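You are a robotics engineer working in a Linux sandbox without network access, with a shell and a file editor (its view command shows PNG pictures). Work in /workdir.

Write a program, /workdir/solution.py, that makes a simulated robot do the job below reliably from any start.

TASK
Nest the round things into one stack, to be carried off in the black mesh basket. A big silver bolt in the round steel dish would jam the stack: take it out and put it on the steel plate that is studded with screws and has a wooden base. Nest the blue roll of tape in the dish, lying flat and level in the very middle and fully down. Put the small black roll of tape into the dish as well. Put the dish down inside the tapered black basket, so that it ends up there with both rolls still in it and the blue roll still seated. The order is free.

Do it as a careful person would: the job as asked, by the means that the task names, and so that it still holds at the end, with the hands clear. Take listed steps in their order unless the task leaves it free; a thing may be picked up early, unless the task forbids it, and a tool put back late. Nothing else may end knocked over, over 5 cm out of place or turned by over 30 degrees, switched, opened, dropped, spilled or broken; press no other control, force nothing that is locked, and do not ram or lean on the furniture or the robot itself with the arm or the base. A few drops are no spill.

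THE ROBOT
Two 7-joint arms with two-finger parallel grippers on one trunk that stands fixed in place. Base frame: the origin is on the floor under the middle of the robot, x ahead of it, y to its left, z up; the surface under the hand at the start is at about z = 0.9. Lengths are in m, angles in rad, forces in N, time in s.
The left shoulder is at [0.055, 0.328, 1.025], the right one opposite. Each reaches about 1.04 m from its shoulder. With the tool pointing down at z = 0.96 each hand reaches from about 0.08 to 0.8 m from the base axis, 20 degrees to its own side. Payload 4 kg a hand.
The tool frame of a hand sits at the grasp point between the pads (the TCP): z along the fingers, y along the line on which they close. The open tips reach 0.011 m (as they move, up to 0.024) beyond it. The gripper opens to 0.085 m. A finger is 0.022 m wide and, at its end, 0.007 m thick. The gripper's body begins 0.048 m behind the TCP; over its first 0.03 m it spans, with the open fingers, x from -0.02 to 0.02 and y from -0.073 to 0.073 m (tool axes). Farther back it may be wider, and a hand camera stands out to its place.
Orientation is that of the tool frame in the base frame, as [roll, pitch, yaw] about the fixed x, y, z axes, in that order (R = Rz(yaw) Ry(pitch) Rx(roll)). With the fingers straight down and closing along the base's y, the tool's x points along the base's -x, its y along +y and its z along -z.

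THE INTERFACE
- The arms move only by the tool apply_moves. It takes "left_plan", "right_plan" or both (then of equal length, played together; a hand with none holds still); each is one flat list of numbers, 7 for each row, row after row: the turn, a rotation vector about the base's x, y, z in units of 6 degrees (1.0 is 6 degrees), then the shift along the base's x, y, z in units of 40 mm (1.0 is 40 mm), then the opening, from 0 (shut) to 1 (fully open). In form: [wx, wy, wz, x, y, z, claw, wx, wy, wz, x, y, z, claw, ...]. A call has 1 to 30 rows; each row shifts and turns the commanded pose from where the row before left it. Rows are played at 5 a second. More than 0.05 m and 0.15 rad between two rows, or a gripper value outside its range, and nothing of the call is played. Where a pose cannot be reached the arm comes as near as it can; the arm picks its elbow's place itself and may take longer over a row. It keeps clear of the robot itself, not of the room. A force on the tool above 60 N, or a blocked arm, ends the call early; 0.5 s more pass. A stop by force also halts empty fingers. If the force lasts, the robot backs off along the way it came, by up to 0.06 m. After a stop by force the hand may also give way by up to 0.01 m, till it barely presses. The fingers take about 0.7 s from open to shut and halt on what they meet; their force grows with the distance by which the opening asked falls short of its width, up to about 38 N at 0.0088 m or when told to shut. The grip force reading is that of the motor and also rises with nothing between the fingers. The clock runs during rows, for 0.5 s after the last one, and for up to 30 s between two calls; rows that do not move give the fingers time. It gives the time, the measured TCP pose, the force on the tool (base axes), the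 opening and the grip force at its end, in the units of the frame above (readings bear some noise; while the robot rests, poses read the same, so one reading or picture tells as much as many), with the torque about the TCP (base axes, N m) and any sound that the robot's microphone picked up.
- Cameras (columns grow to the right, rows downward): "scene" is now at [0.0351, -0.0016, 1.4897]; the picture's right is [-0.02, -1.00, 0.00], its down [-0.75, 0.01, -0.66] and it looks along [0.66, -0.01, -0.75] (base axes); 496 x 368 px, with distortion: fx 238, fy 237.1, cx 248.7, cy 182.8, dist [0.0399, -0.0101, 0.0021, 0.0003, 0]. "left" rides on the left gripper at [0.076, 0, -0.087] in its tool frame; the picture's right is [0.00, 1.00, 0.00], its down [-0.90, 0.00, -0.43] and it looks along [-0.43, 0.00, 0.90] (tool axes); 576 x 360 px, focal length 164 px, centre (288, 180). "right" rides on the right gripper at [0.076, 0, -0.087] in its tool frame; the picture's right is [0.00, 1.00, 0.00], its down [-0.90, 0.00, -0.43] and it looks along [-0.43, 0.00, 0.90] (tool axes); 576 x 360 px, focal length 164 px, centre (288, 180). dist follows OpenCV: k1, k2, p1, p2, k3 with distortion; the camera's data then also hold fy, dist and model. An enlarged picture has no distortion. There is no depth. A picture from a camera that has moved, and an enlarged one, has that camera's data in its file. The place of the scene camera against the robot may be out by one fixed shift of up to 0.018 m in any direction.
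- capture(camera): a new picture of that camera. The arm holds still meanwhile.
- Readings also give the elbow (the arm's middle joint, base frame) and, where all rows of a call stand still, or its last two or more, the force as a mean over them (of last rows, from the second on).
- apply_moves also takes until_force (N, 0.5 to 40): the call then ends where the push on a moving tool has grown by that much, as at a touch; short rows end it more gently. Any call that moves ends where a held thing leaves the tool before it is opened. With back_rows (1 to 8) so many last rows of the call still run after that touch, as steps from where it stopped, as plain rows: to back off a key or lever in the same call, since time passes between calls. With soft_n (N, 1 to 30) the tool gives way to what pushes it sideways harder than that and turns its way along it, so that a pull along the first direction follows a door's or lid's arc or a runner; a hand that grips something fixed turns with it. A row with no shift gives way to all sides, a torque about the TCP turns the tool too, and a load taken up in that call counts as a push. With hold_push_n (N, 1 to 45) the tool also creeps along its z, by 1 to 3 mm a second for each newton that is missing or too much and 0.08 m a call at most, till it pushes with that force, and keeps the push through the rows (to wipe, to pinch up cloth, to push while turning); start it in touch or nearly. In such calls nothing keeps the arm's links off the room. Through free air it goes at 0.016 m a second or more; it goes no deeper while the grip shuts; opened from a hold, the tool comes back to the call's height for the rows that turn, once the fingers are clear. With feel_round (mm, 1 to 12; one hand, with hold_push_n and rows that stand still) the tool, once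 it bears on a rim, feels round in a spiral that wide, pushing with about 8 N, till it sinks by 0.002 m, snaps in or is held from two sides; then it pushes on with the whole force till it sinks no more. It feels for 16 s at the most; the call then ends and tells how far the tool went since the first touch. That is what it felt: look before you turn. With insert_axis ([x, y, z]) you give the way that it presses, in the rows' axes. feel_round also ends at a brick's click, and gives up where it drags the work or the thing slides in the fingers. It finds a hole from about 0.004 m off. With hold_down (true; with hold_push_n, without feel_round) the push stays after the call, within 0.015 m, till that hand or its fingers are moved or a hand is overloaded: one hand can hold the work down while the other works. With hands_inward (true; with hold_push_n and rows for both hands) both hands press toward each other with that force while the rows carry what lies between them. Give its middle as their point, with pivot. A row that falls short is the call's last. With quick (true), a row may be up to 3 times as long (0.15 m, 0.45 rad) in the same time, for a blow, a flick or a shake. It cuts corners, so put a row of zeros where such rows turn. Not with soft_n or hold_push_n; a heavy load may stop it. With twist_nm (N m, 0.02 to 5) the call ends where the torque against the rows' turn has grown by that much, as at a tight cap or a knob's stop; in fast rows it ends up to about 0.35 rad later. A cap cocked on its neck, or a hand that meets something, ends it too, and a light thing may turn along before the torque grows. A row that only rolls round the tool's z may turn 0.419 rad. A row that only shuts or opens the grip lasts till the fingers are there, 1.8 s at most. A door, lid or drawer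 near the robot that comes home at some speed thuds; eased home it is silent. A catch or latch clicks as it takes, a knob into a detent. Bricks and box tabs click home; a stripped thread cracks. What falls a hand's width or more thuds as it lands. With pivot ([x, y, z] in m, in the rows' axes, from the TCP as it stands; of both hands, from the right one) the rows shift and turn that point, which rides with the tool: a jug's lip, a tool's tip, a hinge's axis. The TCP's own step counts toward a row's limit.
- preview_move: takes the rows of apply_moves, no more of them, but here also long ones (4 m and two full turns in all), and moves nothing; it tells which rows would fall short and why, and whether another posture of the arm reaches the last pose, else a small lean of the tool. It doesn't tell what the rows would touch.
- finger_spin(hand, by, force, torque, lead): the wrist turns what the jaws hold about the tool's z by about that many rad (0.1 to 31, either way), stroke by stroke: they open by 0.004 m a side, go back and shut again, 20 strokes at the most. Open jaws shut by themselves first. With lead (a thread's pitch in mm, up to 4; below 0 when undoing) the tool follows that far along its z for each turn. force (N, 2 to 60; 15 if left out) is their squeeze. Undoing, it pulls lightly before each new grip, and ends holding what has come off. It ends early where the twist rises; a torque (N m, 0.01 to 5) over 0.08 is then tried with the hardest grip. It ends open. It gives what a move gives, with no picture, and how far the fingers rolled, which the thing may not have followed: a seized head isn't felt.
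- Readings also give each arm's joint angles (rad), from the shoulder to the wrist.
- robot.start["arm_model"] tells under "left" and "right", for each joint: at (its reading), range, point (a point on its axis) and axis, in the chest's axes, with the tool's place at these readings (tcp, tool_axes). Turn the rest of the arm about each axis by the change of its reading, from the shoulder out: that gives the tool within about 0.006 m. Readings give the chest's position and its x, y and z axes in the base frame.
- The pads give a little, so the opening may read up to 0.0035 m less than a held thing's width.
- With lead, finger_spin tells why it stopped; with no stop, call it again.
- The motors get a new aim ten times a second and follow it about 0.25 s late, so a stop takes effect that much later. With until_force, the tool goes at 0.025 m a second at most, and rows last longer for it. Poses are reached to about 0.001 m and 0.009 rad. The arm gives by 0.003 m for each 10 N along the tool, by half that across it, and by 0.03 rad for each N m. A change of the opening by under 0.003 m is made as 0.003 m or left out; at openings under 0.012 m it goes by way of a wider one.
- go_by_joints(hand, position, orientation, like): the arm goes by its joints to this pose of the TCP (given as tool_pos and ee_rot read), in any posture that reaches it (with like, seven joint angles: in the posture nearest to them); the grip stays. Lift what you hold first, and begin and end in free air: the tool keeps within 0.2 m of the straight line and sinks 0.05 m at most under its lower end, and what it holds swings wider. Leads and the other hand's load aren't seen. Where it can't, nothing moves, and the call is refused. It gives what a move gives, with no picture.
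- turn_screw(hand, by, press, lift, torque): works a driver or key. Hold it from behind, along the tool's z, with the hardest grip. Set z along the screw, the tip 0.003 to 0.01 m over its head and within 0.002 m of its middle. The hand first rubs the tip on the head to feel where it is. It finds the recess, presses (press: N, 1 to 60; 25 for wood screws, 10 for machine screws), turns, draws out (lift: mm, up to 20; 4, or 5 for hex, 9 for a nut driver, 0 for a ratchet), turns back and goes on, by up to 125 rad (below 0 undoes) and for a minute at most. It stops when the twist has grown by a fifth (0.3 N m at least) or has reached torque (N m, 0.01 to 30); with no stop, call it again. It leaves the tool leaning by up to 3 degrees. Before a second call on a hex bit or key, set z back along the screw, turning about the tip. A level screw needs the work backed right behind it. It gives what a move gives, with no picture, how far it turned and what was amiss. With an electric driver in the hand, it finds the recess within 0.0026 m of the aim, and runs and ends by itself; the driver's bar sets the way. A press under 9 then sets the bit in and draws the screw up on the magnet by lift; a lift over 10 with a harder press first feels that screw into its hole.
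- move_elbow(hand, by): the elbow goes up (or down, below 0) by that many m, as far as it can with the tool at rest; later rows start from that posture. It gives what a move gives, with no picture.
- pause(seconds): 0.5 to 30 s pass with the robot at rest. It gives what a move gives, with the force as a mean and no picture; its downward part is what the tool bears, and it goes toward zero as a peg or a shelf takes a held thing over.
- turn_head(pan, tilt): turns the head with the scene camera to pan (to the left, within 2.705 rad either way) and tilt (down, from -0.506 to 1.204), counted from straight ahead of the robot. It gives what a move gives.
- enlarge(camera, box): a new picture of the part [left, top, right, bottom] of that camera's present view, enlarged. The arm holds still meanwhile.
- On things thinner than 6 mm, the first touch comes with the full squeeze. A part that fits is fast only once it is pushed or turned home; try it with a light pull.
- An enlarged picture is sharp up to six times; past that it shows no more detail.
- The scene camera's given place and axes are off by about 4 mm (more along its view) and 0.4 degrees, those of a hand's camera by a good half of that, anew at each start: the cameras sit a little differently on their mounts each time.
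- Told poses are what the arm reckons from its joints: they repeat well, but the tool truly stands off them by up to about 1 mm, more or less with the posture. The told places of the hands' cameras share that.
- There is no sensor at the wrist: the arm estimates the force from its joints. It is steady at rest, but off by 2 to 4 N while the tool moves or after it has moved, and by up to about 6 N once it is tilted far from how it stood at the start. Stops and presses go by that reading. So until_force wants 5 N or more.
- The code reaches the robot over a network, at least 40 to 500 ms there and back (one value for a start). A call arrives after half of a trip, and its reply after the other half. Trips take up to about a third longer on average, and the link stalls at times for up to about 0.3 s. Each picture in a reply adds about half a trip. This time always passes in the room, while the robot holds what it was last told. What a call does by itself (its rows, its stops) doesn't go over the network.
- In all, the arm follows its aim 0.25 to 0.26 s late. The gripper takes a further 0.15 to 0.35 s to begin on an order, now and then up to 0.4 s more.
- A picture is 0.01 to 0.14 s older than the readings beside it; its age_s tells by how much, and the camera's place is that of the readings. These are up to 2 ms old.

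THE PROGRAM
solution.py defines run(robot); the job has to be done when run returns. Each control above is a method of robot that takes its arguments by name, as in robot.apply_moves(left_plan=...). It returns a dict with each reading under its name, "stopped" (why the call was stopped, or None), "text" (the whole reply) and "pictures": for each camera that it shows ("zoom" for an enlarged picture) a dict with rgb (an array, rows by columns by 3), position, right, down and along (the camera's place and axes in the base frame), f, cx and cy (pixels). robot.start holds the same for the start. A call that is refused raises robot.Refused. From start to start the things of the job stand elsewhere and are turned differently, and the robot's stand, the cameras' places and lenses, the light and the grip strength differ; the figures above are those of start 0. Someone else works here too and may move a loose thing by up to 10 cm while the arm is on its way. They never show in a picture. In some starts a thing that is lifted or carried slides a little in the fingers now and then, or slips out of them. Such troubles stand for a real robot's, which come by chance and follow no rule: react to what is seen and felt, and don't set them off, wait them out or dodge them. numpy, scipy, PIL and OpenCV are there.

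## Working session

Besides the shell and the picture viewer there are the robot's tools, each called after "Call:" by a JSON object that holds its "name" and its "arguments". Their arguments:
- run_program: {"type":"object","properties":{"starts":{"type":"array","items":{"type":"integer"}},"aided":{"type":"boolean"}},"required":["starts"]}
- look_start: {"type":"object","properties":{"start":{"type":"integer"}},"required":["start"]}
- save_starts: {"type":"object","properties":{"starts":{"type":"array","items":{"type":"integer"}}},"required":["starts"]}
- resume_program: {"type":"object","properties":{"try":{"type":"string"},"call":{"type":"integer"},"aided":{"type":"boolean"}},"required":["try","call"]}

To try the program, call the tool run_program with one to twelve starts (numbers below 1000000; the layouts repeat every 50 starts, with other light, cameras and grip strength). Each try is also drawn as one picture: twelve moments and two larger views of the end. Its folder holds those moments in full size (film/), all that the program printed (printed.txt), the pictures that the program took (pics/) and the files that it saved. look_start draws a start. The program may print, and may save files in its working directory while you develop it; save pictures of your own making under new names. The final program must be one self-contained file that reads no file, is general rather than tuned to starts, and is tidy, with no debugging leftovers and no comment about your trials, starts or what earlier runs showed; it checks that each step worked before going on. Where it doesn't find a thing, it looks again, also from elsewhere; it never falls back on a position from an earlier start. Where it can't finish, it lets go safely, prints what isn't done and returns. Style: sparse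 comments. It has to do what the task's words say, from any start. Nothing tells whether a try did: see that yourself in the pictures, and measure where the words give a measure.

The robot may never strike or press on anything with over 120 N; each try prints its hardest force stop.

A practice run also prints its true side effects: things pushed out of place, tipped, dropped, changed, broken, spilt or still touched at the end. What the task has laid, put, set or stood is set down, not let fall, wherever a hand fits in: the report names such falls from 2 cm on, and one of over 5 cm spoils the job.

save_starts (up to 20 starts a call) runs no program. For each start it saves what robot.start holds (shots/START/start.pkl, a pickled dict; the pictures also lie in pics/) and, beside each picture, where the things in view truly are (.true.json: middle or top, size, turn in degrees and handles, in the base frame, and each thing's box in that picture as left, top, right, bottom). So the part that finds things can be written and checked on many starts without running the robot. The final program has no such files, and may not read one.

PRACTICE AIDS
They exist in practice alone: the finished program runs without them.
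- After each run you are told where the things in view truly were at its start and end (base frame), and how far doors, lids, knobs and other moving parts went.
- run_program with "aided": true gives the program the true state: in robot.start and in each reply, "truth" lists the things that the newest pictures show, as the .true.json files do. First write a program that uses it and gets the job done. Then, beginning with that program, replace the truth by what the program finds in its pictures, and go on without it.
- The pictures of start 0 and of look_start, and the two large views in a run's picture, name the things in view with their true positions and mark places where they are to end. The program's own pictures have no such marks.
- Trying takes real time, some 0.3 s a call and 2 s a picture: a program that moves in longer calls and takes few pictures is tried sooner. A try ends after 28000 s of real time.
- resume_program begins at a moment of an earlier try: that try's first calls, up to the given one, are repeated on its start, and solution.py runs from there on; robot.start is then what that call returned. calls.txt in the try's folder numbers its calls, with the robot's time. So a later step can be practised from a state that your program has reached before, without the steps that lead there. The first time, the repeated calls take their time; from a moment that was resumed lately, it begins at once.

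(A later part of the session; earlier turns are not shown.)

Call:
{"name": "run_program", "arguments": {"starts": [301,12], "aided": true}}

```text
start 301: the program ran to its end; ended at 1007 s after 448 calls; force stops 0; side effects: none; picture: runs/040_start301/film.png
truly, at the start (base frame, m): ten millimetre bolt middle [0.68, 0.09, 0.923], turned 90.0 degrees; steel test plate middle [0.362, 0.078, 0.916], turned -87.0 degrees; masking tape middle [0.865, 0.221, 0.912], turned -59.0 degrees; steel parts dish middle [0.68, 0.09, 0.921], turned 90.0 degrees; insulating tape middle [0.851, 0.002, 0.909], turned -126.0 degrees; waste paper basket middle [0.673, -0.226, 1.045], turned -175.0 degrees; gauge spindle middle [0.39, 0.409, 0.937], turned to 0.0 degrees (shut 0.0, open 122.0); red peak hand middle [0.384, 0.402, 0.932], turned to 0.0 degrees (shut 0.0, open 124.0); torque gauge middle [0.39, 0.41, 0.915], turned 90.0 degrees; purple case lid middle [0.383, -0.278, 0.909], turned to 190.6 degrees (shut 0.0, open 191.0); extension bar middle [0.323, -0.195, 0.932], turned -90.0 degrees; back cover screw middle [0.322, -0.502, 0.941], turned 90.0 degrees; ratchet collar middle [0.227, -0.308, 0.917], turned to -0.0 degrees (shut -24.0, open 24.0); ratchet screwdriver middle [0.223, -0.369, 0.916], turned -3.0 degrees; magnetic bit holder middle [0.229, -0.261, 0.919], turned to -0.0 degrees (shut 0.0, open 360.0); seven millimetre socket middle [0.348, -0.167, 0.923], turned 79.0 degrees
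truly, at the end (base frame, m): ten millimetre bolt middle [0.36, 0.073, 0.939], turned 92.0 degrees; steel test plate middle [0.362, 0.078, 0.916], turned -87.0 degrees; masking tape middle [0.731, 0.318, 0.912], turned 15.0 degrees; steel parts dish middle [0.67, -0.235, 0.925], turned -23.0 degrees; insulating tape middle [0.643, 0.162, 0.909], turned -115.0 degrees; waste paper basket middle [0.673, -0.228, 1.045], turned -175.0 degrees; back cover screw middle [0.322, -0.502, 0.941], turned 90.0 degrees; box cover plate middle [0.35, -0.55, 0.941], turned 90.0 degrees; die-cast box middle [0.35, -0.55, 0.92], turned 90.0 degrees; front cover screw middle [0.378, -0.598, 0.941], turned 90.0 degrees; ratchet screwdriver middle [0.223, -0.369, 0.916], turned -3.0 degrees; gauge spindle middle [0.39, 0.409, 0.937], turned to 0.0 degrees (shut 0.0, open 122.0); torque gauge middle [0.39, 0.41, 0.915], turned 90.0 degrees; ratchet collar middle [0.227, -0.308, 0.917], turned to -0.0 degrees (shut -24.0, open 24.0); purple case lid middle [0.383, -0.278, 0.909], turned to 190.6 degrees (shut 0.0, open 191.0); snapped screw head middle [0.545, 0.575, 0.904], turned 130.0 degrees
truly, parts that move: gauge spindle turns from 0 (shut) to 122 (open) degrees: 0 at the start, 0 to 0 on the way, 0 at the end; red peak hand turns from 0 (shut) to 124 (open) degrees: 0 at the start, 0 to 0 on the way, 0 at the end; purple case lid turns from 0 (shut) to 191 (open) degrees: 190.6 at the start, 190.6 to 190.6 on the way, 190.6 at the end; ratchet collar turns from -24 (shut) to 24 (open) degrees: -0 at the start, -0 to -0 on the way, -0 at the end; magnetic bit holder turns from 0 (shut) to 360 (open) degrees: -0 at the start, -0 to -0 on the way, -0 at the end; clear bit cover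 turns from 0 (shut) to 200 (open) degrees: 200 at the start, 200 to 200 on the way, 200 at the end; bar clip slides from 0 (shut) to 2 (open) mm: -0 at the start, -0 to -0 on the way, -0 at the end; shaft clip slides from 0 (shut) to 2 (open) mm: -0 at the start, -0 to -0 on the way, -0 at the end
Setback: the right arm was stopped: stopped in row 22 (right hand): the held thing left the tool; the commanded pose is now the measured one
Not done: the blue roll is not seated in the middle of the dish
Not done: the black roll is not in the dish
 626.1 STOP stopped in row 22 (right hand): the held thing left the tool; the commanded [0.3656, 0.5461, 1.1199] [0.6722, 0.1944, 1.0482]

start 12: the program ran to its end; ended at 830 s after 378 calls; force stops 0; side effects: masking tape tipped; picture: runs/040_start12/film.png
truly, at the start (base frame, m): ten millimetre bolt middle [0.63, 0.04, 0.923], turned 90.0 degrees; steel test plate middle [0.198, -0.003, 0.916], turned -90.0 degrees; masking tape middle [0.8, 0.236, 0.912], turned -8.0 degrees; steel parts dish middle [0.63, 0.04, 0.921], turned 90.0 degrees; insulating tape middle [0.811, -0.167, 0.909], turned 166.0 degrees; waste paper basket middle [0.616, -0.32, 1.045], turned 173.0 degrees; gauge spindle middle [0.34, 0.359, 0.937], turned to 0.0 degrees (shut 0.0, open 122.0); red peak hand middle [0.334, 0.352, 0.932], turned to 0.0 degrees (shut 0.0, open 124.0); torque gauge middle [0.34, 0.36, 0.915], turned 90.0 degrees; purple case lid middle [0.333, -0.328, 0.909], turned to 190.6 degrees (shut 0.0, open 191.0); extension bar middle [0.273, -0.245, 0.932], turned -90.0 degrees; screwdriver set case middle [0.335, -0.226, 0.919], turned 90.0 degrees; seven millimetre socket middle [0.298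, -0.217, 0.923], turned 79.0 degrees; hex bit middle [0.426, -0.189, 0.925], turned 90.0 degrees; eight millimetre socket middle [0.298, -0.201, 0.923], turned 116.0 degrees; six millimetre socket middle [0.272, -0.217, 0.923], turned 92.0 degrees
truly, at the end (base frame, m): ten millimetre bolt middle [0.199, -0.008, 0.935], turned 93.0 degrees; steel test plate middle [0.198, -0.003, 0.916], turned -90.0 degrees; masking tape middle [0.74, -0.062, 0.954], turned 50.0 degrees; steel parts dish middle [0.606, -0.327, 0.925], turned -29.0 degrees; insulating tape middle [0.767, 0.134, 0.909], turned 144.0 degrees; waste paper basket middle [0.614, -0.323, 1.045], turned 173.0 degrees; box cover plate middle [0.3, -0.6, 0.941], turned 90.0 degrees; front cover screw middle [0.328, -0.648, 0.941], turned 90.0 degrees; die-cast box middle [0.3, -0.6, 0.92], turned 90.0 degrees; gauge spindle middle [0.34, 0.359, 0.937], turned to 0.0 degrees (shut 0.0, open 122.0); red peak hand middle [0.334, 0.352, 0.932], turned to 0.0 degrees (shut 0.0, open 124.0); torque gauge middle [0.34, 0.36, 0.915], turned 90.0 degrees; ten millimetre nut middle [0.55, 0.465, 0.904], turned 90.0 degrees; ten millimetre washer middle [0.58, 0.515, 0.901], turned 115.0 degrees; purple case lid middle [0.333, -0.328, 0.909], turned to 190.6 degrees (shut 0.0, open 191.0); ratchet screwdriver middle [0.173, -0.419, 0.916], turned -3.0 degrees
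truly, parts that move: gauge spindle turns from 0 (shut) to 122 (open) degrees: 0 at the start, 0 to 0 on the way, 0 at the end; red peak hand turns from 0 (shut) to 124 (open) degrees: 0 at the start, 0 to 0 on the way, 0 at the end; purple case lid turns from 0 (shut) to 191 (open) degrees: 190.6 at the start, 190.6 to 190.6 on the way, 190.6 at the end; ratchet collar turns from -24 (shut) to 24 (open) degrees: -0 at the start, -0 to -0 on the way, -0 at the end; clear bit cover turns from 0 (shut) to 200 (open) degrees: 200 at the start, 200 to 200 on the way, 200 at the end; magnetic bit holder turns from 0 (shut) to 360 (open) degrees: -0 at the start, -0 to -0 on the way, -0 at the end; bar clip slides from 0 (shut) to 2 (open) mm: -0 at the start, -0 to -0 on the way, -0 at the end; shaft clip slides from 0 (shut) to 2 (open) mm: -0 at the start, -0 to -0 on the way, -0 at the end
Setback: the left arm was stopped: stopped in row 5 (left hand): the held thing left the tool; the commanded pose is now the measured one
Setback: the left arm was stopped: stopped in row 17 (left hand): the held thing left the tool; the commanded pose is now the measured one
Setback: the right arm was stopped: stopped in row 18 (right hand): the held thing left the tool; the commanded pose is now the measured one
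Setback: the black roll is not in the left hand's view
Setback: the black roll is not in the left hand's view
Not done: the blue roll is not seated in the middle of the dish
Not done: the black roll is not in the dish
  61.2 STOP stopped in row 5 (left hand): the held thing left the tool; the commanded p [0.5455, 0.0373, 1.0436] [0.3664, -0.5503, 1.1199]
 227.0 STOP stopped in row 17 (left hand): the held thing left the tool; the commanded  [0.5507, -0.0869, 0.9458] [0.3667, -0.5489, 1.1193]
 710.1 STOP stopped in row 18 (right hand): the held thing left the tool; the commanded [0.3764, 0.5455, 1.1199] [0.7121, 0.046, 1.0714]
```

```bash
cd /workdir; for s in 301 12; do echo == $s; awk '$1>170' runs/040_start$s/trace.txt | grep -E "STOOD|AFTER|tip_over|on edge|PRINT Set|o 0.000|heard" | cut -c1-118 | head -40; done
```

```text
== 301
 228.7 STOOD black [0.601, 0.065, 0.93] 81.0 90
 350.9 find 67 black on edge H [0.6012 0.0647 0.9   ] 0.6 | err [ 0.2 -0.3  1. ] 90
 356.1 stand_off left az -30 tilt 6 o 0.000 price -1.74
 367.9 tip_over [array([0.5705, 0.0692, 0.9   ])]
 372.6 AFTER black [0.566  0.0704 0.9   ] [0.568, 0.07, 0.909] 180
 460.3 STOOD blue [0.775, 0.361, 0.954] 72.0 90
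 561.7 find 100 blue on edge S [0.7637 0.362  0.9   ] 0.87 | err [-11.3   1.    1. ] 90
 567.2 find 102 blue on edge H [0.7744 0.361  0.9   ] 0.9 | err [-0.6  0.   1. ] 90
 572.0 stand_off left az 0 tilt 24 o 0.000 price -1.55
 583.8 tip_over [array([0.722 , 0.3777, 0.9   ])]
 588.4 AFTER blue [0.7159 0.3793 0.9   ] [0.717, 0.379, 0.912] 180
 626.1 ['heard: thud']
 626.1 PRINT Setback: the right arm was stopped: stopped in row 22 (right hand): the held thing left the tool; the com
 683.7 STOOD black [0.676, 0.155, 0.93] -102.0 90
 800.7 find 145 black on edge H [0.6744 0.1556 0.9   ] 0.65 | err [-1.6  0.6  1. ] 90
 806.0 stand_off left az -30 tilt 12 o 0.000 price -1.67
 817.9 tip_over [array([0.6441, 0.1623, 0.9   ])]
 822.2 AFTER black [0.6415 0.1621 0.9   ] [0.643, 0.162, 0.909] 0
 870.1 STOOD blue [0.782, 0.288, 0.954] 60.0 90
 975.2 find 176 blue on edge S [0.7706 0.2895 0.9   ] 0.86 | err [-11.4   1.5   1. ] 90
 980.6 find 178 blue on edge H [0.7829 0.2875 0.9   ] 0.89 | err [ 0.9 -0.5  1. ] 90
 985.5 stand_off left az 0 tilt 24 o 0.000 price -1.46
 997.3 tip_over [array([0.7353, 0.315 , 0.9   ])]
1001.9 AFTER blue [0.7294 0.3179 0.9   ] [0.731, 0.318, 0.912] 0
== 12
 227.0 PRINT Setback: the left arm was stopped: stopped in row 17 (left hand): the held thing left the tool; the comma
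 287.5 STOOD black [0.669, -0.036, 0.93] 20.0 90
 420.2 find 84 black on edge H None None | err [0.669, -0.036, 0.93] 90
 420.2 find 85 black on edge H None None | err [0.669, -0.036, 0.93] 90
 420.2 find 86 black on edge H None None | err [0.669, -0.036, 0.93] 90
 420.2 find 87 black on edge H None None | err [0.669, -0.036, 0.93] 90
 420.2 find 88 black on edge H None None | err [0.669, -0.036, 0.93] 90
 420.2 find 89 black on edge H None None | err [0.669, -0.036, 0.93] 90
 420.2 find 90 black on edge H None None | err [0.669, -0.036, 0.93] 90
 420.2 find 91 black on edge H None None | err [0.669, -0.036, 0.93] 90
 420.2 find 92 black on edge H None None | err [0.669, -0.036, 0.93] 90
 426.9 find 93 black on edge H None None | err [0.669, -0.036, 0.93] 90
 426.9 find 94 black on edge H None None | err [0.669, -0.036, 0.93] 90
 426.9 find 95 black on edge H None None | err [0.669, -0.036, 0.93] 90
 426.9 find 96 black on edge H None None | err [0.669, -0.036, 0.93] 90
 426.9 find 97 black on edge H None None | err [0.669, -0.036, 0.93] 90
 426.9 find 98 black on edge H None None | err [0.669, -0.036, 0.93] 90
 426.9 find 99 black on edge H None None | err [0.669, -0.036, 0.93] 90
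 426.9 find 100 black on edge H None None | err [0.669, -0.036, 0.93] 90
 426.9 find 101 black on edge H None None | err [0.669, -0.036, 0.93] 90
 434.8 find 102 black on edge H None None | err [0.669, -0.036, 0.93] 90
 434.8 find 103 black on edge H None None | err [0.669, -0.036, 0.93] 90
 434.8 find 104 black on edge H None None | err [0.669, -0.036, 0.93] 90
 434.8 find 105 black on edge H None None | err [0.669, -0.036, 0.93] 90
 434.8 find 106 black on edge H None None | err [0.669, -0.036, 0.93] 90
 434.8 find 107 black on edge H None None | err [0.669, -0.036, 0.93] 90
 434.8 find 108 black on edge H None None | err [0.669, -0.036, 0.93] 90
 434.8 find 109 black on edge H None None | err [0.669, -0.036, 0.93] 90
 434.8 find 110 black on edge H None None | err [0.669, -0.036, 0.93] 90
 444.5 find 111 black on edge H None None | err [0.669, -0.036, 0.93] 90
 444.5 find 112 black on edge H None None | err [0.669, -0.036, 0.93] 90
 444.5 find 113 black on edge H None None | err [0.669, -0.036, 0.93] 90
 444.5 find 114 black on edge H None None | err [0.669, -0.036, 0.93] 90
 444.5 find 115 black on edge H [ 0.6698 -0.0377  0.9   ] 0.63 | err [ 0.8 -1.7  1. ] 90
 454.9 stand_off right az 30 tilt 12 o 0.000 price -1.37
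 467.0 tip_over [array([ 0.6587, -0.0088,  0.9   ])]
 481.3 AFTER black [ 0.6583 -0.0019  0.9   ] [0.657, -0.003, 0.909] 180
 533.7 STOOD blue [0.755, 0.166, 0.954] 40.0 90
 646.5 find 147 blue on edge S [0.745  0.1654 0.9   ] 0.83 | err [-10.   -0.6   1. ] 90
 652.4 find 149 blue on edge H [0.757  0.1668 0.9   ] 0.9 | err [2.  0.8 1. ] 90
```

```bash
cd /workdir; ls; wc -l src/*; awk '{print}' runs/040_start12/trace.txt | tail -n 80 | cut -c1-220
```

```text
__pycache__
args.txt
basket_ds.pkl
bds.py
bolt_ds.pkl
ds.py
e1.py
e2.py
e3.py
ed.py
ex
fb.py
fb2.py
fb3.py
fb3s.py
fb4.py
fb5.py
fb6.py
fb7.py
fb8.py
fbn.py
fbv.py
fg.py
final_v1.py
final_v2.py
k0.py
k1.py
lg.py
lg2.py
mk.sh
mkb.py
mont.py
nds.py
neg_ds.pkl
ov.py
ov2.py
pics
pl.py
prof.py
runs
scene_ds.pkl
shots
solution.py
src
src_bak1
src_bak2
src_bak3
start0
t10.py
t11.py
t12.py
t13.py
t14.py
t15.py
t16.py
t17.py
t18.py
t19.py
t20.py
t21.py
t22.py
t23.py
t24.py
t3.py
t4.py
t5.py
t6.py
t7.py
t8.py
t9.py
t_map.py
t_plan.py
t_plan2.py
tab.py
v
vf.py
vq.py
vr.py
vs.py
vt.py
  101 src/a_base.py
  394 src/b_plan.py
  251 src/c_cam.py
  166 src/d_arm.py
  678 src/e_job.py
 1590 total
 467.0 tip_over [array([ 0.6587, -0.0088,  0.9   ])]
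 481.3 find 116 black H [ 0.6583 -0.0019  0.9003] 0.74 | err [1.3 1.1 0.8] 180
 481.3 AFTER black [ 0.6583 -0.0019  0.9   ] [0.657, -0.003, 0.909] 180
 489.6 find 118 basket S [ 0.624  -0.3279  0.8897] 0.58 | err [ 10.   -4.9 -10.3] 0
 489.6 find 119 blue S [0.79   0.2336 0.9   ] 0.85 | err [-10.   -2.4   0.5] 0
 498.8 stand_off left az 60 tilt 22 o 0.044 price -1.24
 498.8 find 121 blue H [0.8016 0.237  0.8996] 0.86 | err [1.6 1.  0.1] 0
 501.7 stand_off left az 60 tilt 22 o 0.044 price -1.24
 501.7 find 122 blue H [0.8016 0.2374 0.8995] 0.86 | err [1.6 1.4 0. ] 0
 504.7 find 123 blue H [0.8014 0.2372 0.8991] 0.78 | err [ 1.4  1.2 -0.4] 0
 507.7 feel left short 0.0001 F [ 0.1 -2.2 -1.7] o 0.0445
 509.7 pinch blue o 0.0186 41.7
 513.0 check_hold o 0.0186
 519.6 stand_off left az -50 tilt 68 o 0.020 price -1.52
 524.6 feel left short -0.0003 F [ 0.7  1.1 -3.5] o 0.0186
 533.7 STOOD blue [0.755, 0.166, 0.954] 40.0 90
 544.7 find 125 basket S [ 0.624  -0.3279  0.8897] 0.58 | err [ 10.   -4.9 -10.3] 0
 550.5 find 128 blue H None None | err [0.755, 0.166, 0.954] 90
 560.4 find 129 basket H [ 0.6142 -0.3222  0.9   ] 0.44 | err [0.2 0.8 0. ] 0
 560.4 find 130 blue H None None | err [0.755, 0.166, 0.954] 90
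 564.1 find 131 blue H None None | err [0.755, 0.166, 0.954] 90
 581.1 find 136 blue H None None | err [0.755, 0.166, 0.954] 90
 585.2 find 137 blue H None None | err [0.755, 0.166, 0.954] 90
 591.2 find 138 blue H None None | err [0.755, 0.166, 0.954] 90
 596.6 find 139 blue H None None | err [0.755, 0.166, 0.954] 90
 605.3 find 140 blue H None None | err [0.755, 0.166, 0.954] 90
 609.4 find 141 blue H None None | err [0.755, 0.166, 0.954] 90
 620.2 find 142 blue H None None | err [0.755, 0.166, 0.954] 90
 630.7 find 143 blue H None None | err [0.755, 0.166, 0.954] 90
 634.7 find 144 blue H None None | err [0.755, 0.166, 0.954] 90
 639.7 find 145 blue H None None | err [0.755, 0.166, 0.954] 90
 644.4 find 146 blue H None None | err [0.755, 0.166, 0.954] 90
 646.5 find 147 blue on edge S [0.745  0.1654 0.9   ] 0.83 | err [-10.   -0.6   1. ] 90
 652.4 find 149 blue on edge H [0.757  0.1668 0.9   ] 0.9 | err [2.  0.8 1. ] 90
 657.8 stand_off left az -15 tilt 24 o 0.000 price -1.40
 666.5 feel left short 0.0011 F [-1.2  0.6 -0.9] o 0.0
 670.1 tip_over [array([0.7216, 0.2089, 0.9   ])]
 674.8 find 150 blue H [0.718  0.2128 0.9003] 0.87 | err [1.  0.8 0.8] 180
 674.8 AFTER blue [0.718  0.2128 0.9   ] [0.717, 0.212, 0.912] 180
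 680.1 find 152 basket S [ 0.6237 -0.327   0.8897] 0.58 | err [  9.7  -4.  -10.3] 0
 680.1 find 153 black S [ 0.6508 -0.0011  0.9   ] 0.57 | err [-6.2  1.9  0.5] 180
 680.1 find 154 black S [ 0.6508 -0.0011  0.9   ] 0.57 | err [-6.2  1.9  0.5] 180
 690.9 stand_off right az 60 tilt 22 o 0.085 price -1.28
 690.9 find 155 black H [ 0.6578 -0.0007  0.8969] 0.66 | err [ 0.8  2.3 -2.6] 180
 694.1 find 156 black H [ 0.6578 -0.0001  0.8967] 0.67 | err [ 0.8  2.9 -2.8] 180
 696.9 feel right short 0.0002 F [-1.9 -0.5  0. ] o 0.0847
 699.1 pinch black o 0.0616 41.8
 702.5 check_hold o 0.0616
 710.1 STOP stopped in row 18 (right hand): the held thing left the tool; the commanded [0.3764, 0.5455, 1.1199] [0.7121, 0.046, 1.0714]
 710.1 ['heard: thud']
 710.1 PRINT Setback: the right arm was stopped: stopped in row 18 (right hand): the held thing left the tool; the commanded pose is now the measured one
 723.2 find 158 basket S [ 0.6245 -0.3273  0.8892] 0.59 | err [ 10.5  -4.3 -10.8] 0
 730.5 find 161 black H [0.7606 0.1498 0.9056] 0.46 | err [ 4.6 -0.2 -8.9] 33
 738.8 stand_off left az -60 tilt 22 o 0.085 price -0.81
 738.8 find 162 black H None None | err [0.756, 0.15, 0.924] 33
 738.8 find 163 black H None None | err [0.756, 0.15, 0.924] 33
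 738.8 PRINT Setback: the black roll is not in the left hand's view
 748.7 find 165 basket S [ 0.6237 -0.327   0.8897] 0.58 | err [  9.7  -4.  -10.3] 0
 755.5 find 168 black H [0.7609 0.1474 0.8875] 0.44 | err [  4.9  -2.6 -27. ] 33
 761.6 stand_off left az -60 tilt 22 o 0.085 price 0.11
 761.6 find 169 black H None None | err [0.756, 0.15, 0.924] 33
 761.6 find 170 black H None None | err [0.756, 0.15, 0.924] 33
 761.6 PRINT Setback: the black roll is not in the left hand's view
 771.2 find 172 basket S [ 0.6238 -0.3276  0.8897] 0.58 | err [  9.8  -4.6 -10.3] 0
 771.2 find 173 blue S [0.7083 0.2107 0.9   ] 0.83 | err [-8.7 -1.3  0.5] 180
 780.3 stand_off left az 60 tilt 22 o 0.044 price -1.23
 780.3 find 175 blue H [0.7184 0.2131 0.8996] 0.82 | err [1.4 1.1 0.1] 180
 783.7 find 176 blue H [0.7181 0.2134 0.8991] 0.73 | err [ 1.1  1.4 -0.4] 180
 786.6 feel left short -0.0006 F [-1.1 -2.9 -0.9] o 0.0441
 788.6 pinch blue o 0.0194 42.1
 792.0 check_hold o 0.0194
 800.3 stand_off left az -40 tilt 68 o 0.020 price -1.66
 805.7 feel left short 0.0003 F [ 1.7  2.7 -1.7] o 0.0186
 815.0 STOOD blue [0.74, -0.062, 0.954] 50.0 90
 827.5 find 177 basket S [ 0.8409 -0.0242  0.8654] 0.11 | err [226.9 298.8 -34.6] 0
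 827.5 find 178 basket S [ 0.6246 -0.3284  0.8892] 0.58 | err [ 10.6  -5.4 -10.8] 0
 827.5 find 180 blue S [ 0.7802 -0.0593  0.9   ] 0.36 | err [ 40.2   2.7 -41.5] 90
 827.5 AFTER blue [ 0.7802 -0.0593  0.9   ] [0.74, -0.062, 0.954] 90
 827.5 PRINT Not done: the blue roll is not seated in the middle of the dish
Not done: the black roll is not in the dish
```

```bash
cd /workdir; cat src/a_base.py src/b_plan.py
```

```text
"""Bolt onto the test plate, dish into the basket, then both rolls into the dish."""
from collections import defaultdict, namedtuple
from functools import partial
from itertools import product

import cv2
import numpy as np
from scipy.spatial import ConvexHull
from scipy.spatial.transform import Rotation

TABLE = 0.9
UP = np.array([0.0, 0.0, 1.0])
EMPTY, FULL_OPEN = 0.0012, 0.085
FINGER_WIDTH = 0.022
FOREARM = 0.045
WRIST_TO_TCP = 0.3095
EASY_STRETCH, MAX_STRETCH = 0.7, 0.722

Round = namedtuple("Round", "radius bore height")
SHAPES = {
    "blue": Round(0.055, 0.038, 0.025),
    "black": Round(0.031, 0.0175, 0.019),
    "dish": Round(0.075, 0.063, 0.042),
}
BOLT_WIDTH, BOLT_LENGTH, THREAD_PITCH = 0.01, 0.058, 0.0015
DISH_FLOOR = 0.014
DISH_FLARE = np.radians(18)
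BASKET_FOOT, BASKET_MOUTH, BASKET_TOP = 0.104, 0.126, TABLE + 0.29
BASKET_FLOOR = TABLE + 0.004
LEDGE_WIDTH, LEDGE_TOP = 0.015, TABLE + 0.018
PLATE, PLATE_TOP = np.array([0.19, 0.1]), TABLE + 0.026
NAMES = {"bolt": "bolt", "plate": "steel plate", "dish": "dish", "basket": "basket",
         "blue": "blue roll", "black": "black roll"}
ON_EDGE = {"blue": "blue on edge", "black": "black on edge"}


class Trouble(Exception):
    """A step did not work; it may be tried again."""


# ---------------------------------------------------------------- geometry

def unit(v):
    v = np.asarray(v, float)
    return v / np.linalg.norm(v)


def heading(angle):
    return np.array([np.cos(angle), np.sin(angle), 0.0])


def bearing(v):
    return np.arctan2(v[1], v[0])


def at_height(p, z):
    return np.array([p[0], p[1], z])


def apart(a, b):
    return np.hypot(a[0] - b[0], a[1] - b[1])


def beyond(points, centre, lane, size):
    """How far points lie outside a level rectangle, along and across its lane."""
    return abs((points - centre) @ np.column_stack([lane, np.cross(UP, lane)])) - size / 2


def turn(vector):
    return Rotation.from_rotvec(vector).as_matrix()


def turn_between(a, b):
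    return Rotation.from_matrix(b @ np.swapaxes(a, -1, -2)).as_rotvec()


def near_pose(a, b, distance, angle):
    return np.linalg.norm(a[0] - b[0]) < distance and np.linalg.norm(turn_between(a[1], b[1])) < angle


def tool_axes(azimuth, tilt=0.0, spin=0.0):
    """Fingers down, swung out by tilt toward azimuth; with no spin the camera is on top."""
    out = heading(azimuth)
    side = np.cross(out, UP)
    return turn(side * tilt) @ np.column_stack([out, side, -UP]) @ turn(UP * spin)


def circle(centre, radius, count):
    a = np.arange(count) * 2 * np.pi / count
    return np.asarray(centre) + radius * np.column_stack([np.cos(a), np.sin(a), 0 * a])


def grid(*axes):
    return np.stack(np.meshgrid(*axes, indexing="ij"), -1).reshape(-1, len(axes))


def tip_reach(opening):
    """How far the finger tips stand beyond the TCP."""
    return np.sqrt(0.0575 ** 2 - (opening / 2 - 0.0055) ** 2) - 0.033


# ---------------------------------------------------------------- arm model and clearance

def hand_balls(opening):
    """The hand as balls (x, y, z, radius) in the tool frame: fingers, and the rest."""
    half, tip, part = opening / 2, tip_reach(opening), opening / FULL_OPEN
    pivot = np.array([half + 0.024, tip - 0.047])
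    knuckle = np.array([0.054 + 0.006 * part, -0.06 - 0.022 * part])
    fingers = [(0.0, half + 0.006, tip - 0.018, 0.01), (0.0, half + 0.008, tip - 0.036, 0.012)]
    body = [(0.0, 0.02, -0.07, 0.022), (-0.045, 0.014, -0.087, 0.011), (-0.045, 0.014, -0.108, 0.011),
            (0.055, 0.032, -0.148, 0.015)]
    for x in (-1, 1):
        fingers.append((0.007 * x, half + 0.0035, tip - 0.004, 0.004))
        body += [(0.007 * x, *pivot, 0.008), (0.011 * x, *knuckle, 0.008),
                 (0.01 * x, *(pivot + knuckle) / 2, 0.008)]
    middle = [(0.08, 0.0, -0.094, 0.021), (0.06, 0.0, -0.148, 0.018), (0.0, 0.0, -0.27, 0.05),
              (0.0, 0.0, -WRIST_TO_TCP, 0.058)]
    middle += [(0.0, 0.0, -z, 0.039) for z in (0.115, 0.145, 0.175, 0.205, 0.235)]
    mirror = [1, -1, 1, 1]
    fingers, body = np.array(fingers), np.array(body)
    return np.vstack([fingers, fingers * mirror]), np.vstack([body, body * mirror, middle])


def loaded(opening, load=None):
    return np.vstack(hand_balls(opening) + (() if load is None else (load,)))


def load_balls(name, foot, position, axes):
    """A round thing that stands level at foot, as balls in the frame of a tool pose."""
    shape = SHAPES[name]
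    top = circle(foot + UP * (shape.height - 0.004), shape.radius - 0.004, 20)
    if name == "dish":
        bottom = circle(foot + UP * (DISH_FLOOR + 0.001), shape.bore - 0.002, 20)
    else:
        bottom = circle(foot + UP * 0.004, shape.radius - 0.004, 20)
    points = (np.vstack([top, bottom]) - position) @ axes
    return np.column_stack([points, np.full(len(points), 0.004)])


def place_balls(balls, position, axes):
    return position[..., None, :] + balls[:, :3] @ np.swapaxes(axes, -1, -2)


def basket_gap(points, radii, basket):
    r = np.hypot(points[..., 0] - basket[0], points[..., 1] - basket[1]) - BASKET_FOOT
    z = points[..., 2] - TABLE
    dr, dz = BASKET_MOUTH - BASKET_FOOT, BASKET_TOP - TABLE
    s = np.clip((r * dr + z * dz) / (dr * dr + dz * dz), 0, 1)
    return (np.hypot(r - s * dr, z - s * dz) - radii).min(-1) - 0.003


def trunk_gap(points, radii):
    return (np.hypot(points[..., 0], np.maximum(abs(points[..., 1]) - 0.05, 0)) - 0.09 - radii).min(-1)


# A rectangle, grown all round by the radius, and hollow out to the bore.
Block = namedtuple("Block", "centre lane size radius bore top")


def low_gap(points, radii, blocks, floor=TABLE):
    """Clearance from the table and from the low things on it."""
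    gap = points[..., 2] - floor
    for centre, lane, size, radius, bore, top in blocks:
        r = np.linalg.norm(np.maximum(beyond(points, centre, lane, size), 0), axis=-1)
        aside = np.maximum(r - radius, np.maximum(bore - r, 0))
        gap = np.minimum(gap, np.hypot(aside, np.maximum(points[..., 2] - top, 0)))
    return (gap - radii).min(-1)


class Chain:
    """Kinematics of one arm, for many joint vectors at once."""

    def __init__(self, start, side):
        model = start["arm_model"][side]
        chest, origin = np.array(start["chest axes"]).T, np.array(start["chest position"])
        self.zero = np.array(model["at"])
        self.low, self.high = np.array(model["range"]).T
        self.points = np.array(model["point"]) @ chest.T + origin
        self.axes = np.array([unit(chest @ a) for a in model["axis"]])
        self.cross = np.array([np.cross(np.eye(3), a) for a in self.axes])
        self.tcp = chest @ model["tcp"] + origin
        self.tool = Rotation.from_matrix(chest @ np.array(model["tool_axes"]).T).as_matrix()
        self.shoulder = self.points[1]

    def forward(self, q):
        rot, shift = np.broadcast_to(np.eye(3), (len(q), 3, 3)), 0.0
        points, axes = [], []
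        for point, axis, k, d in zip(self.points, self.axes, self.cross, (q - self.zero).T[..., None, None]):
            points.append(rot @ point + shift)
            axes.append(rot @ axis)
            rot = rot @ (np.eye(3) + np.sin(d) * k + (1 - np.cos(d)) * (k @ k))
            shift = points[-1] - rot @ point
        return rot @ self.tcp + shift, rot @ self.tool, np.stack(points, 1), np.stack(axes, 1)

    def follow(self, q, position, axes, rounds=2):
        """Least joint motion to the given poses, which is how the arm itself moves."""
        for _ in range(rounds):
            tcp, tool, points, spins = self.forward(q)
            error = np.hstack([position - tcp, turn_between(tool, axes)])
            jt = np.concatenate([np.cross(spins, tcp[:, None] - points), spins], 2)
            gram = np.swapaxes(jt, 1, 2) @ jt + 2e-5 * np.eye(6)
            step = (jt @ np.linalg.solve(gram, error[..., None]))[..., 0]
            q = q + step * (0.4 / np.maximum(0.4, abs(step).max(1)))[:, None]
        return q

    def stretch(self, position, axes):
        return np.linalg.norm(position - WRIST_TO_TCP * axes[..., 2] - self.shoulder, axis=-1)

    def wrist_bend(self, position, axes):
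        """The angle between forearm and tool with the elbow up."""
        line = position - WRIST_TO_TCP * axes[..., 2] - self.shoulder
        length = np.linalg.norm(line, axis=-1)
        upper, fore = np.linalg.norm(self.points[[3, 5]] - self.points[[1, 3]], axis=1)
        at_wrist = np.arccos(np.clip((length ** 2 + fore ** 2 - upper ** 2) / (2 * length * fore), -1, 1))
        return np.arcsin(line[..., 2] / length) - at_wrist - np.arcsin(np.clip(axes[..., 2, 2], -1, 1))

    def rehearse(self, q, routes, basket, balls):
        """Plays routes (equally long lists of poses) in the model.

        Gives the clearance on each leg of each route (-1 where the arm can't follow) and the last joints.
        """
        q = np.tile(q, (len(routes), 1))
        gaps = []
        start, start_axes = self.forward(q)[:2]
        shares = np.array([0.15, 0.3, 0.45, 0.6, 0.8, 1.0])[:, None]
        radii = np.r_[balls[:, 3], [FOREARM] * 5, 0.065]
        for leg in zip(*routes):
            goal, goal_axes = np.array([p for p, _ in leg]), np.array([a for _, a in leg])
            swing = turn_between(start_axes, goal_axes)
            steps = 2 + int(max(np.linalg.norm(goal - start, axis=1).mean() / 0.02, abs(swing).max() / 0.15))
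            gap = np.ones(len(routes))
            for s in np.arange(1, steps + 1) / steps:
                position, axes = start + s * (goal - start), turn(s * swing) @ start_axes
                before, q = q, self.follow(q, position, axes)
                tcp, _, joints, _ = self.forward(q)
                forearm = joints[:, None, 5] + shares * (joints[:, None, 3] - joints[:, None, 5])
                points = np.concatenate([place_balls(balls, position, axes), forearm], 1)
                gap = np.min([gap, basket_gap(points, radii, basket), trunk_gap(points, radii)], 0)
                stuck = ((q < self.low + 0.06) | (q > self.high - 0.06)).any(1)
                stuck |= (np.linalg.norm(tcp - position, axis=1) > 0.003) | (abs(q - before).max(1) > 0.6)
                stuck |= self.stretch(position, axes) > MAX_STRETCH + 0.008
                gap[stuck | (forearm[:, :, 2].min(1) < TABLE + 0.12)] = -1
            gaps.append(gap)
            start, start_axes = goal, goal_axes
        return np.array(gaps).T, q


# ---------------------------------------------------------------- planning

Grasp = namedtuple("Grasp", "position axes opening width rise cost")


# offset: from the roll's middle along the closing line; depth: of the finger's lowest corner.
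Pinch = namedtuple("Pinch", "offset opening width depth cost")
FETCHING = {
    "blue": [Pinch(side * 0.046, 0.044, 0.02, 0.019, 0.0) for side in (-1, 1)],
    "black": [Pinch(0.0, FULL_OPEN, 0.062, 0.015, 0.0),
              *(Pinch(side * 0.0228, 0.03, 0.0165, 0.0105, 0.8) for side in (-1, 1))],
}
NESTING = {
    "blue": [Pinch(side * 0.046, 0.038, 0.02, 0.015, 0.0) for side in (-1, 1)],
    "black": [Pinch(0.0, FULL_OPEN, 0.062, 0.0095, 0.0)],
}
NESTING_TILTS = np.radians(np.arange(3, 22, 3))
RUN_UP = 0.03


def roll_grasps(name, foot, pinches, tilts):
    """Pinches across the whole roll or on its wall, the tool swung out about the closing line."""
    for azimuth in np.radians(np.arange(-120, 121, 4)):
        for tilt in tilts:
            axes = tool_axes(azimuth, tilt)
            for offset, opening, width, depth, cost in pinches:
                behind = depth * np.tan(tilt)
                ahead = min(depth / np.tan(max(tilt, 0.01)), FINGER_WIDTH * np.cos(tilt))
                corner = foot + axes[:, 1] * offset + UP * (SHAPES[name].height - depth)
                corner += heading(azimuth) * (behind - ahead) * (0.5 if offset or tilt < 0.4 else 0.25)
                position = corner + axes[:, 0] * FINGER_WIDTH / 2 - axes[:, 2] * tip_reach(width)
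                yield Grasp(position, axes, opening, width, depth + 0.012, cost + tilt)


def nudges(foot, goal, axes):
    """Where finger tips in the blue roll's hole end when they have pushed it from foot to goal."""
    way, opening = unit(goal - foot), 0.024
    corners = grid([-FINGER_WIDTH / 2, FINGER_WIDTH / 2], [-opening / 2 - 0.007, opening / 2 + 0.007])
    for grasp in roll_grasps("blue", goal, [Pinch(0.0, opening, opening, 0.011, 0.0)], NESTING_TILTS):
        across = grasp.axes[:, 1]
        ahead = corners @ [np.cross(UP, across) @ way, across @ way]
        stroke = min(np.sqrt(SHAPES["blue"].bore ** 2 - (corners ** 2).sum(1) + ahead ** 2) - ahead)
        yield grasp._replace(position=grasp.position + way * (stroke - 0.0037),
                             cost=grasp.cost + np.linalg.norm(turn_between(axes, grasp.axes)))


def topples(name, foot, way):
    """Where shut fingers begin to push a roll that stands on its edge over in this direction."""
    radius, _, height = SHAPES[name]
    tips = foot + UP * 1.6 * radius - way * (height / 2 + RUN_UP)
    for azimuth, tilt in np.radians(grid(np.arange(-120, 121, 15), np.arange(0, 61, 6))):
        axes = tool_axes(azimuth, tilt)
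        yield Grasp(tips - axes[:, 2] * tip_reach(0.0), axes, 0.0, 0.0, 0.04, tilt + 0.5 * way[0])


def dish_grasps(foot):
    """Pinches on the rim with the pads along the flared wall."""
    shape = SHAPES["dish"]
    for azimuth in np.radians(np.arange(0, 360, 7.5)):
        rim = foot - heading(azimuth) * (shape.radius - 0.0025) + UP * shape.height
        for spin in (-np.pi / 2, np.pi / 2):
            square = tool_axes(azimuth, DISH_FLARE, spin)
            for pitch in (0.0, -0.2, 0.2):
                axes = square @ turn([0, pitch, 0])
                depth = 0.021 - FINGER_WIDTH / 2 * abs(np.sin(pitch))
                position = rim + square[:, 2] * depth - axes[:, 2] * tip_reach(0.005)
                yield Grasp(position, axes, 0.028, 0.005, 0.032, 2 * abs(pitch))


def bolt_grasps(foot, direction, ground):
    """Pinches across the shank or, for a bolt that lies close by something, from end to end."""
    pinches = [(direction, 0.0, 0.018, BOLT_WIDTH, 0.6)]
    pinches += [(direction, off, 0.03, BOLT_WIDTH, 60 * abs(off)) for off in (0, -0.009, 0.009, -0.018, 0.018)]
    pinches += [(np.cross(UP, direction), off, FULL_OPEN, BOLT_LENGTH, 1 + 60 * abs(off))
                for off in (0, -0.005, 0.005, -0.009, 0.009)]
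    leans = [(0.0, 0.0), *product(np.radians(np.arange(0, 360, 15)), np.radians([4, 8, 12, 16, 20, 25, 30, 36]))]
    for (lane, off, opening, width, cost), flip in product(pinches, (0, np.pi)):
        place = at_height(foot + lane * off, ground(foot + lane * off))
        for azimuth, tilt in leans:
            axes = tool_axes(azimuth, tilt, azimuth - bearing(lane) - flip)
            slant = abs(axes[2, 1])
            if slant < 0.3 and slant * width < 0.004:
                rise = 0.0022 + FINGER_WIDTH / 2 * abs(axes[2, 0]) + (width / 2 + 0.011) * slant
                position = place + UP * rise - heading(azimuth) * 0.004 * np.tan(tilt) - axes[:, 2] * tip_reach(width)
                yield Grasp(position, axes, opening, width, 0.035, cost + 2 * tilt + 3 * slant)


def finger_tips(grasp):
    middle = grasp.position + grasp.axes[:, 2] * tip_reach(grasp.opening)
    return middle + np.outer([-0.5, 0.5], grasp.axes[:, 1] * grasp.opening)


def shunning(grasp, bumps, blind):
    """The grasp, dearer the more it is like one where the fingers did no good or the camera saw nothing."""
    cost = grasp.cost
    for tips in bumps:
        nearest = np.linalg.norm(finger_tips(grasp)[:, None, :2] - tips[:, :2], axis=2).min(1)
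        cost += np.exp(-nearest / 0.01).sum()
    for other in blind:
        if apart(grasp.position, other.position) < 0.05:
            cost += np.exp(-np.linalg.norm(grasp.axes[:, 0] - other.axes[:, 0]) ** 2)
    return grasp._replace(cost=cost)


class Hold(namedtuple("Hold", "name grasp foot")):
    """A thing in the hand: the grasp that took it, and where it stood then."""

    def foot_at(self, position, axes):
        return position + axes @ self.grasp.axes.T @ (self.foot - self.grasp.position)

    def standing(self, spot, angle, cost=0.0):
        """The hand's pose once the thing stands at spot, turned by angle."""
        swing = turn(UP * angle)
        return self.grasp._replace(position=spot + swing @ (self.grasp.position - self.foot),
                                   axes=swing @ self.grasp.axes, opening=self.grasp.width, cost=cost)


def within_reach(chain, position, axes):
    """The pose with the tool swung outward as far as the arm's length asks for."""
    side = np.cross(heading(bearing(position - chain.shoulder)), UP)
    options = turn(side * np.radians(np.arange(0, 61, 3))[:, None]) @ axes
    return position, options[np.argmin(np.maximum(chain.stretch(position, options), EASY_STRETCH))]


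def approach(chain, grasp, basket):
    """The poses that lead to a grasp or a set-down: a stand-off to look from, one just above, and itself."""
    position, axes = grasp.position, grasp.axes
    over = position + UP * grasp.rise
    away = heading(bearing(position - 0.12 * axes[:, 2] - basket)) * (0.02 if apart(position, basket) < 0.27 else 0.0)
    return [within_reach(chain, over - axes[:, 2] * 0.04 + UP * 0.02 + away, axes), (over, axes), (position, axes)]


def detours(chain, start, goal, basket, count):
    """Triples of via poses between two poses, the plainest first."""
    rng = np.random.default_rng(count)
    swing = turn_between(start[1], goal[1])
    low, high = np.maximum(sorted([start[0][2], goal[0][2]]), TABLE + 0.12)
    yield [(at_height(start[0] + s * (goal[0] - start[0]), high), turn(swing * s) @ start[1]) for s in (0.3, 0.5, 0.7)]
    for i in range(1, count):
        scatter = rng.uniform(-1, 1, (3, 3)) * min(1, (i - 1) / 5)
        ends = []
        for (position, axes), noise in zip((start, goal), scatter):
            back = np.clip(position[0] - 0.45, 0, 0.12)
            clear = -axes[:, 2] + 0.25 * heading(bearing(position - 0.12 * axes[:, 2] - basket)) + 0.3 * noise
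            position = position + back * clear
            ends.append((at_height(position, np.clip(position[2], TABLE + 0.13, high + 0.1)), axes))
        weight = np.maximum([ends[0][0][0] - 0.4, ends[1][0][0] - 0.4], 0.02)
        hub = np.array([0.4, np.average([ends[0][0][1], ends[1][0][1]], weights=weight), 0.3 * low + 0.7 * high + 0.07])
        hub += scatter[2] * [0.12, 0.15, 0.06]
        plain = tool_axes(bearing(hub - chain.shoulder), np.radians(15))
        yield [ends[0], (hub, plain if i % 2 else turn(swing / 2) @ start[1]), ends[1]]


def best_route(chain, q, endings, costs, basket, balls, need, tries):
    """The best way from joints q through one of the endings (lists of poses): its index, poses and clearance."""
    start = tuple(v[0] for v in chain.forward(q[None])[:2])
    index, routes, prices = [], [], []
    for i, (ending, cost) in enumerate(zip(endings, costs)):
        for vias in detours(chain, start, ending[0], basket, tries):
            vias = [within_reach(chain, *via) for via in vias]
            corners = np.array([p for p, _ in [start] + vias + ending[:1]])
            index.append(i)
            routes.append(vias + ending)
            prices.append(cost + np.linalg.norm(np.diff(corners, axis=0), axis=1).sum())
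    gaps, last = chain.rehearse(q, routes, basket, balls)
    gap = gaps.min(1)
    merit = 20 * np.minimum(gap, 0.04) + 20 * np.minimum(gaps[:, 1:3].min(1), 0.05) - prices - 0.1 * abs(last[:, 6])
    merit[gap < need] = -np.inf
    best = int(np.argmax(merit))
    return (index[best], routes[best], gap[best]) if np.isfinite(merit[best]) else None


def rank_grasps(chain, grasps, basket, blocks, need):
    """The grasps that are in reach and leave room for the hand and forearm, as (price, grasp), best first."""
    rated = []
    for opening in {g.opening for g in grasps}:
        group = [g for g in grasps if g.opening == opening]
        position, axes = np.array([g.position for g in group]), np.array([g.axes for g in group])
        fingers, body = hand_balls(opening)
        tips, points = place_balls(fingers, position, axes), place_balls(body, position, axes)
        wrist = position - WRIST_TO_TCP * axes[:, :, 2]
        forearm = wrist[:, None] + np.array([[0.08], [0.16], [0.24]]) * (chain.shoulder + UP * 0.3 - wrist)[:, None]
        room = np.min([basket_gap(points, body[:, 3], basket), basket_gap(tips, fingers[:, 3], basket),
                       basket_gap(forearm, FOREARM, basket), trunk_gap(points, body[:, 3]),
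                       low_gap(points, body[:, 3], blocks), low_gap(tips, fingers[:, 3], blocks, -np.inf)], 0)
        rise = np.array([g.rise for g in group])[:, None] * UP
        room = np.minimum(room, basket_gap(points + rise[:, None], body[:, 3], basket))
        stretch = np.maximum(chain.stretch(position, axes), chain.stretch(position + rise, axes))
        offset = position - chain.shoulder
        skew = 1 - (offset[:, :2] * axes[:, :2, 2]).sum(1) / np.hypot(*offset[:, :2].T)
        twist = 1 - (offset[:, :2] * axes[:, :2, 0]).sum(1) / np.hypot(*offset[:, :2].T)
        price = np.array([g.cost for g in group]) - 30 * np.minimum(room, 0.03) + 0.5 * skew + 0.1 * twist
        price += 15 * np.maximum(stretch - EASY_STRETCH, 0)
        rated += [(p, g) for p, g, ok in zip(price, group, (room > need) & (stretch < MAX_STRETCH)) if ok]
    return sorted(rated, key=lambda item: item[0])


Plan = namedtuple("Plan", "grasp route price")


def plan_grasp(chain, q, grasps, basket, blocks, load=None, need=0.006):
    """The best of the grasps that the arm can get to from joints q."""
    rated = rank_grasps(chain, grasps, basket, blocks, need)
    best = None
    for batch, tries in ((rated[:12], 6), (rated[:24], 25), (rated[24::1 + len(rated) // 50], 12)):
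        for opening in {g.opening for _, g in batch}:
            group = [(p, g) for p, g in batch if g.opening == opening]
            found = best_route(chain, q, [approach(chain, g, basket) for _, g in group], [p for p, _ in group],
                               basket, loaded(opening, load), need, tries)
            if found:
                price, grasp = group[found[0]]
                plan = Plan(grasp, found[1], price - 30 * min(found[2], 0.03))
                best = plan if best is None or plan.price < best.price else best
        if best and best.price < rated[0][0] - 0.6:
            break
    return best


def basket_descent(chain, basket, balls, position, axes):
    """Poses from above the basket's mouth down to the given one, leaning as far as the reach needs."""
    out = heading(bearing(basket - chain.shoulder))
    side = np.cross(out, UP)
    changes = np.meshgrid(np.arange(-3, 4) * 0.004, np.arange(-2, 3) * 0.004,
                          np.radians(np.arange(0, 13, 2)), np.radians([-3, 0, 3]))
    ahead, aside, pitch, roll = np.reshape(changes, (4, -1, 1))
    shifts, swings = UP * 0.035 + ahead * out + aside * side, turn(pitch * side + roll * out)
    effort = (0.08 * np.hypot(ahead, aside) + 0.01 * np.hypot(pitch, roll))[:, 0]
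    poses = [(position, axes)]
    while place_balls(balls, *poses[0])[:, 2].min() < BASKET_TOP + 0.03:
        places, axes = poses[0][0] + shifts, swings @ poses[0][1]
        merit = np.minimum(basket_gap(place_balls(balls, places, axes), balls[:, 3], basket), 0.025) - effort
        merit -= 3 * np.maximum(chain.stretch(places, axes) - EASY_STRETCH, 0)
        merit -= 0.5 * np.maximum(chain.wrist_bend(places, axes) - 1.85, 0)
        best = np.argmax(merit)
        poses.insert(0, (places[best], axes[best]))
    return poses


def home_pose(chain):
    out = np.sign(chain.shoulder[1]) * np.radians(35)
    return at_height(chain.shoulder + heading(out) * 0.38, TABLE + 0.22), tool_axes(out)


def home_joints(chain):
    seed = np.array([[-np.radians(35), 0.2, 0.0, 1.5, 0.0, 1.4, 0.0]])
    return chain.follow(seed, *(v[None] for v in home_pose(chain)), 20)[0]
```

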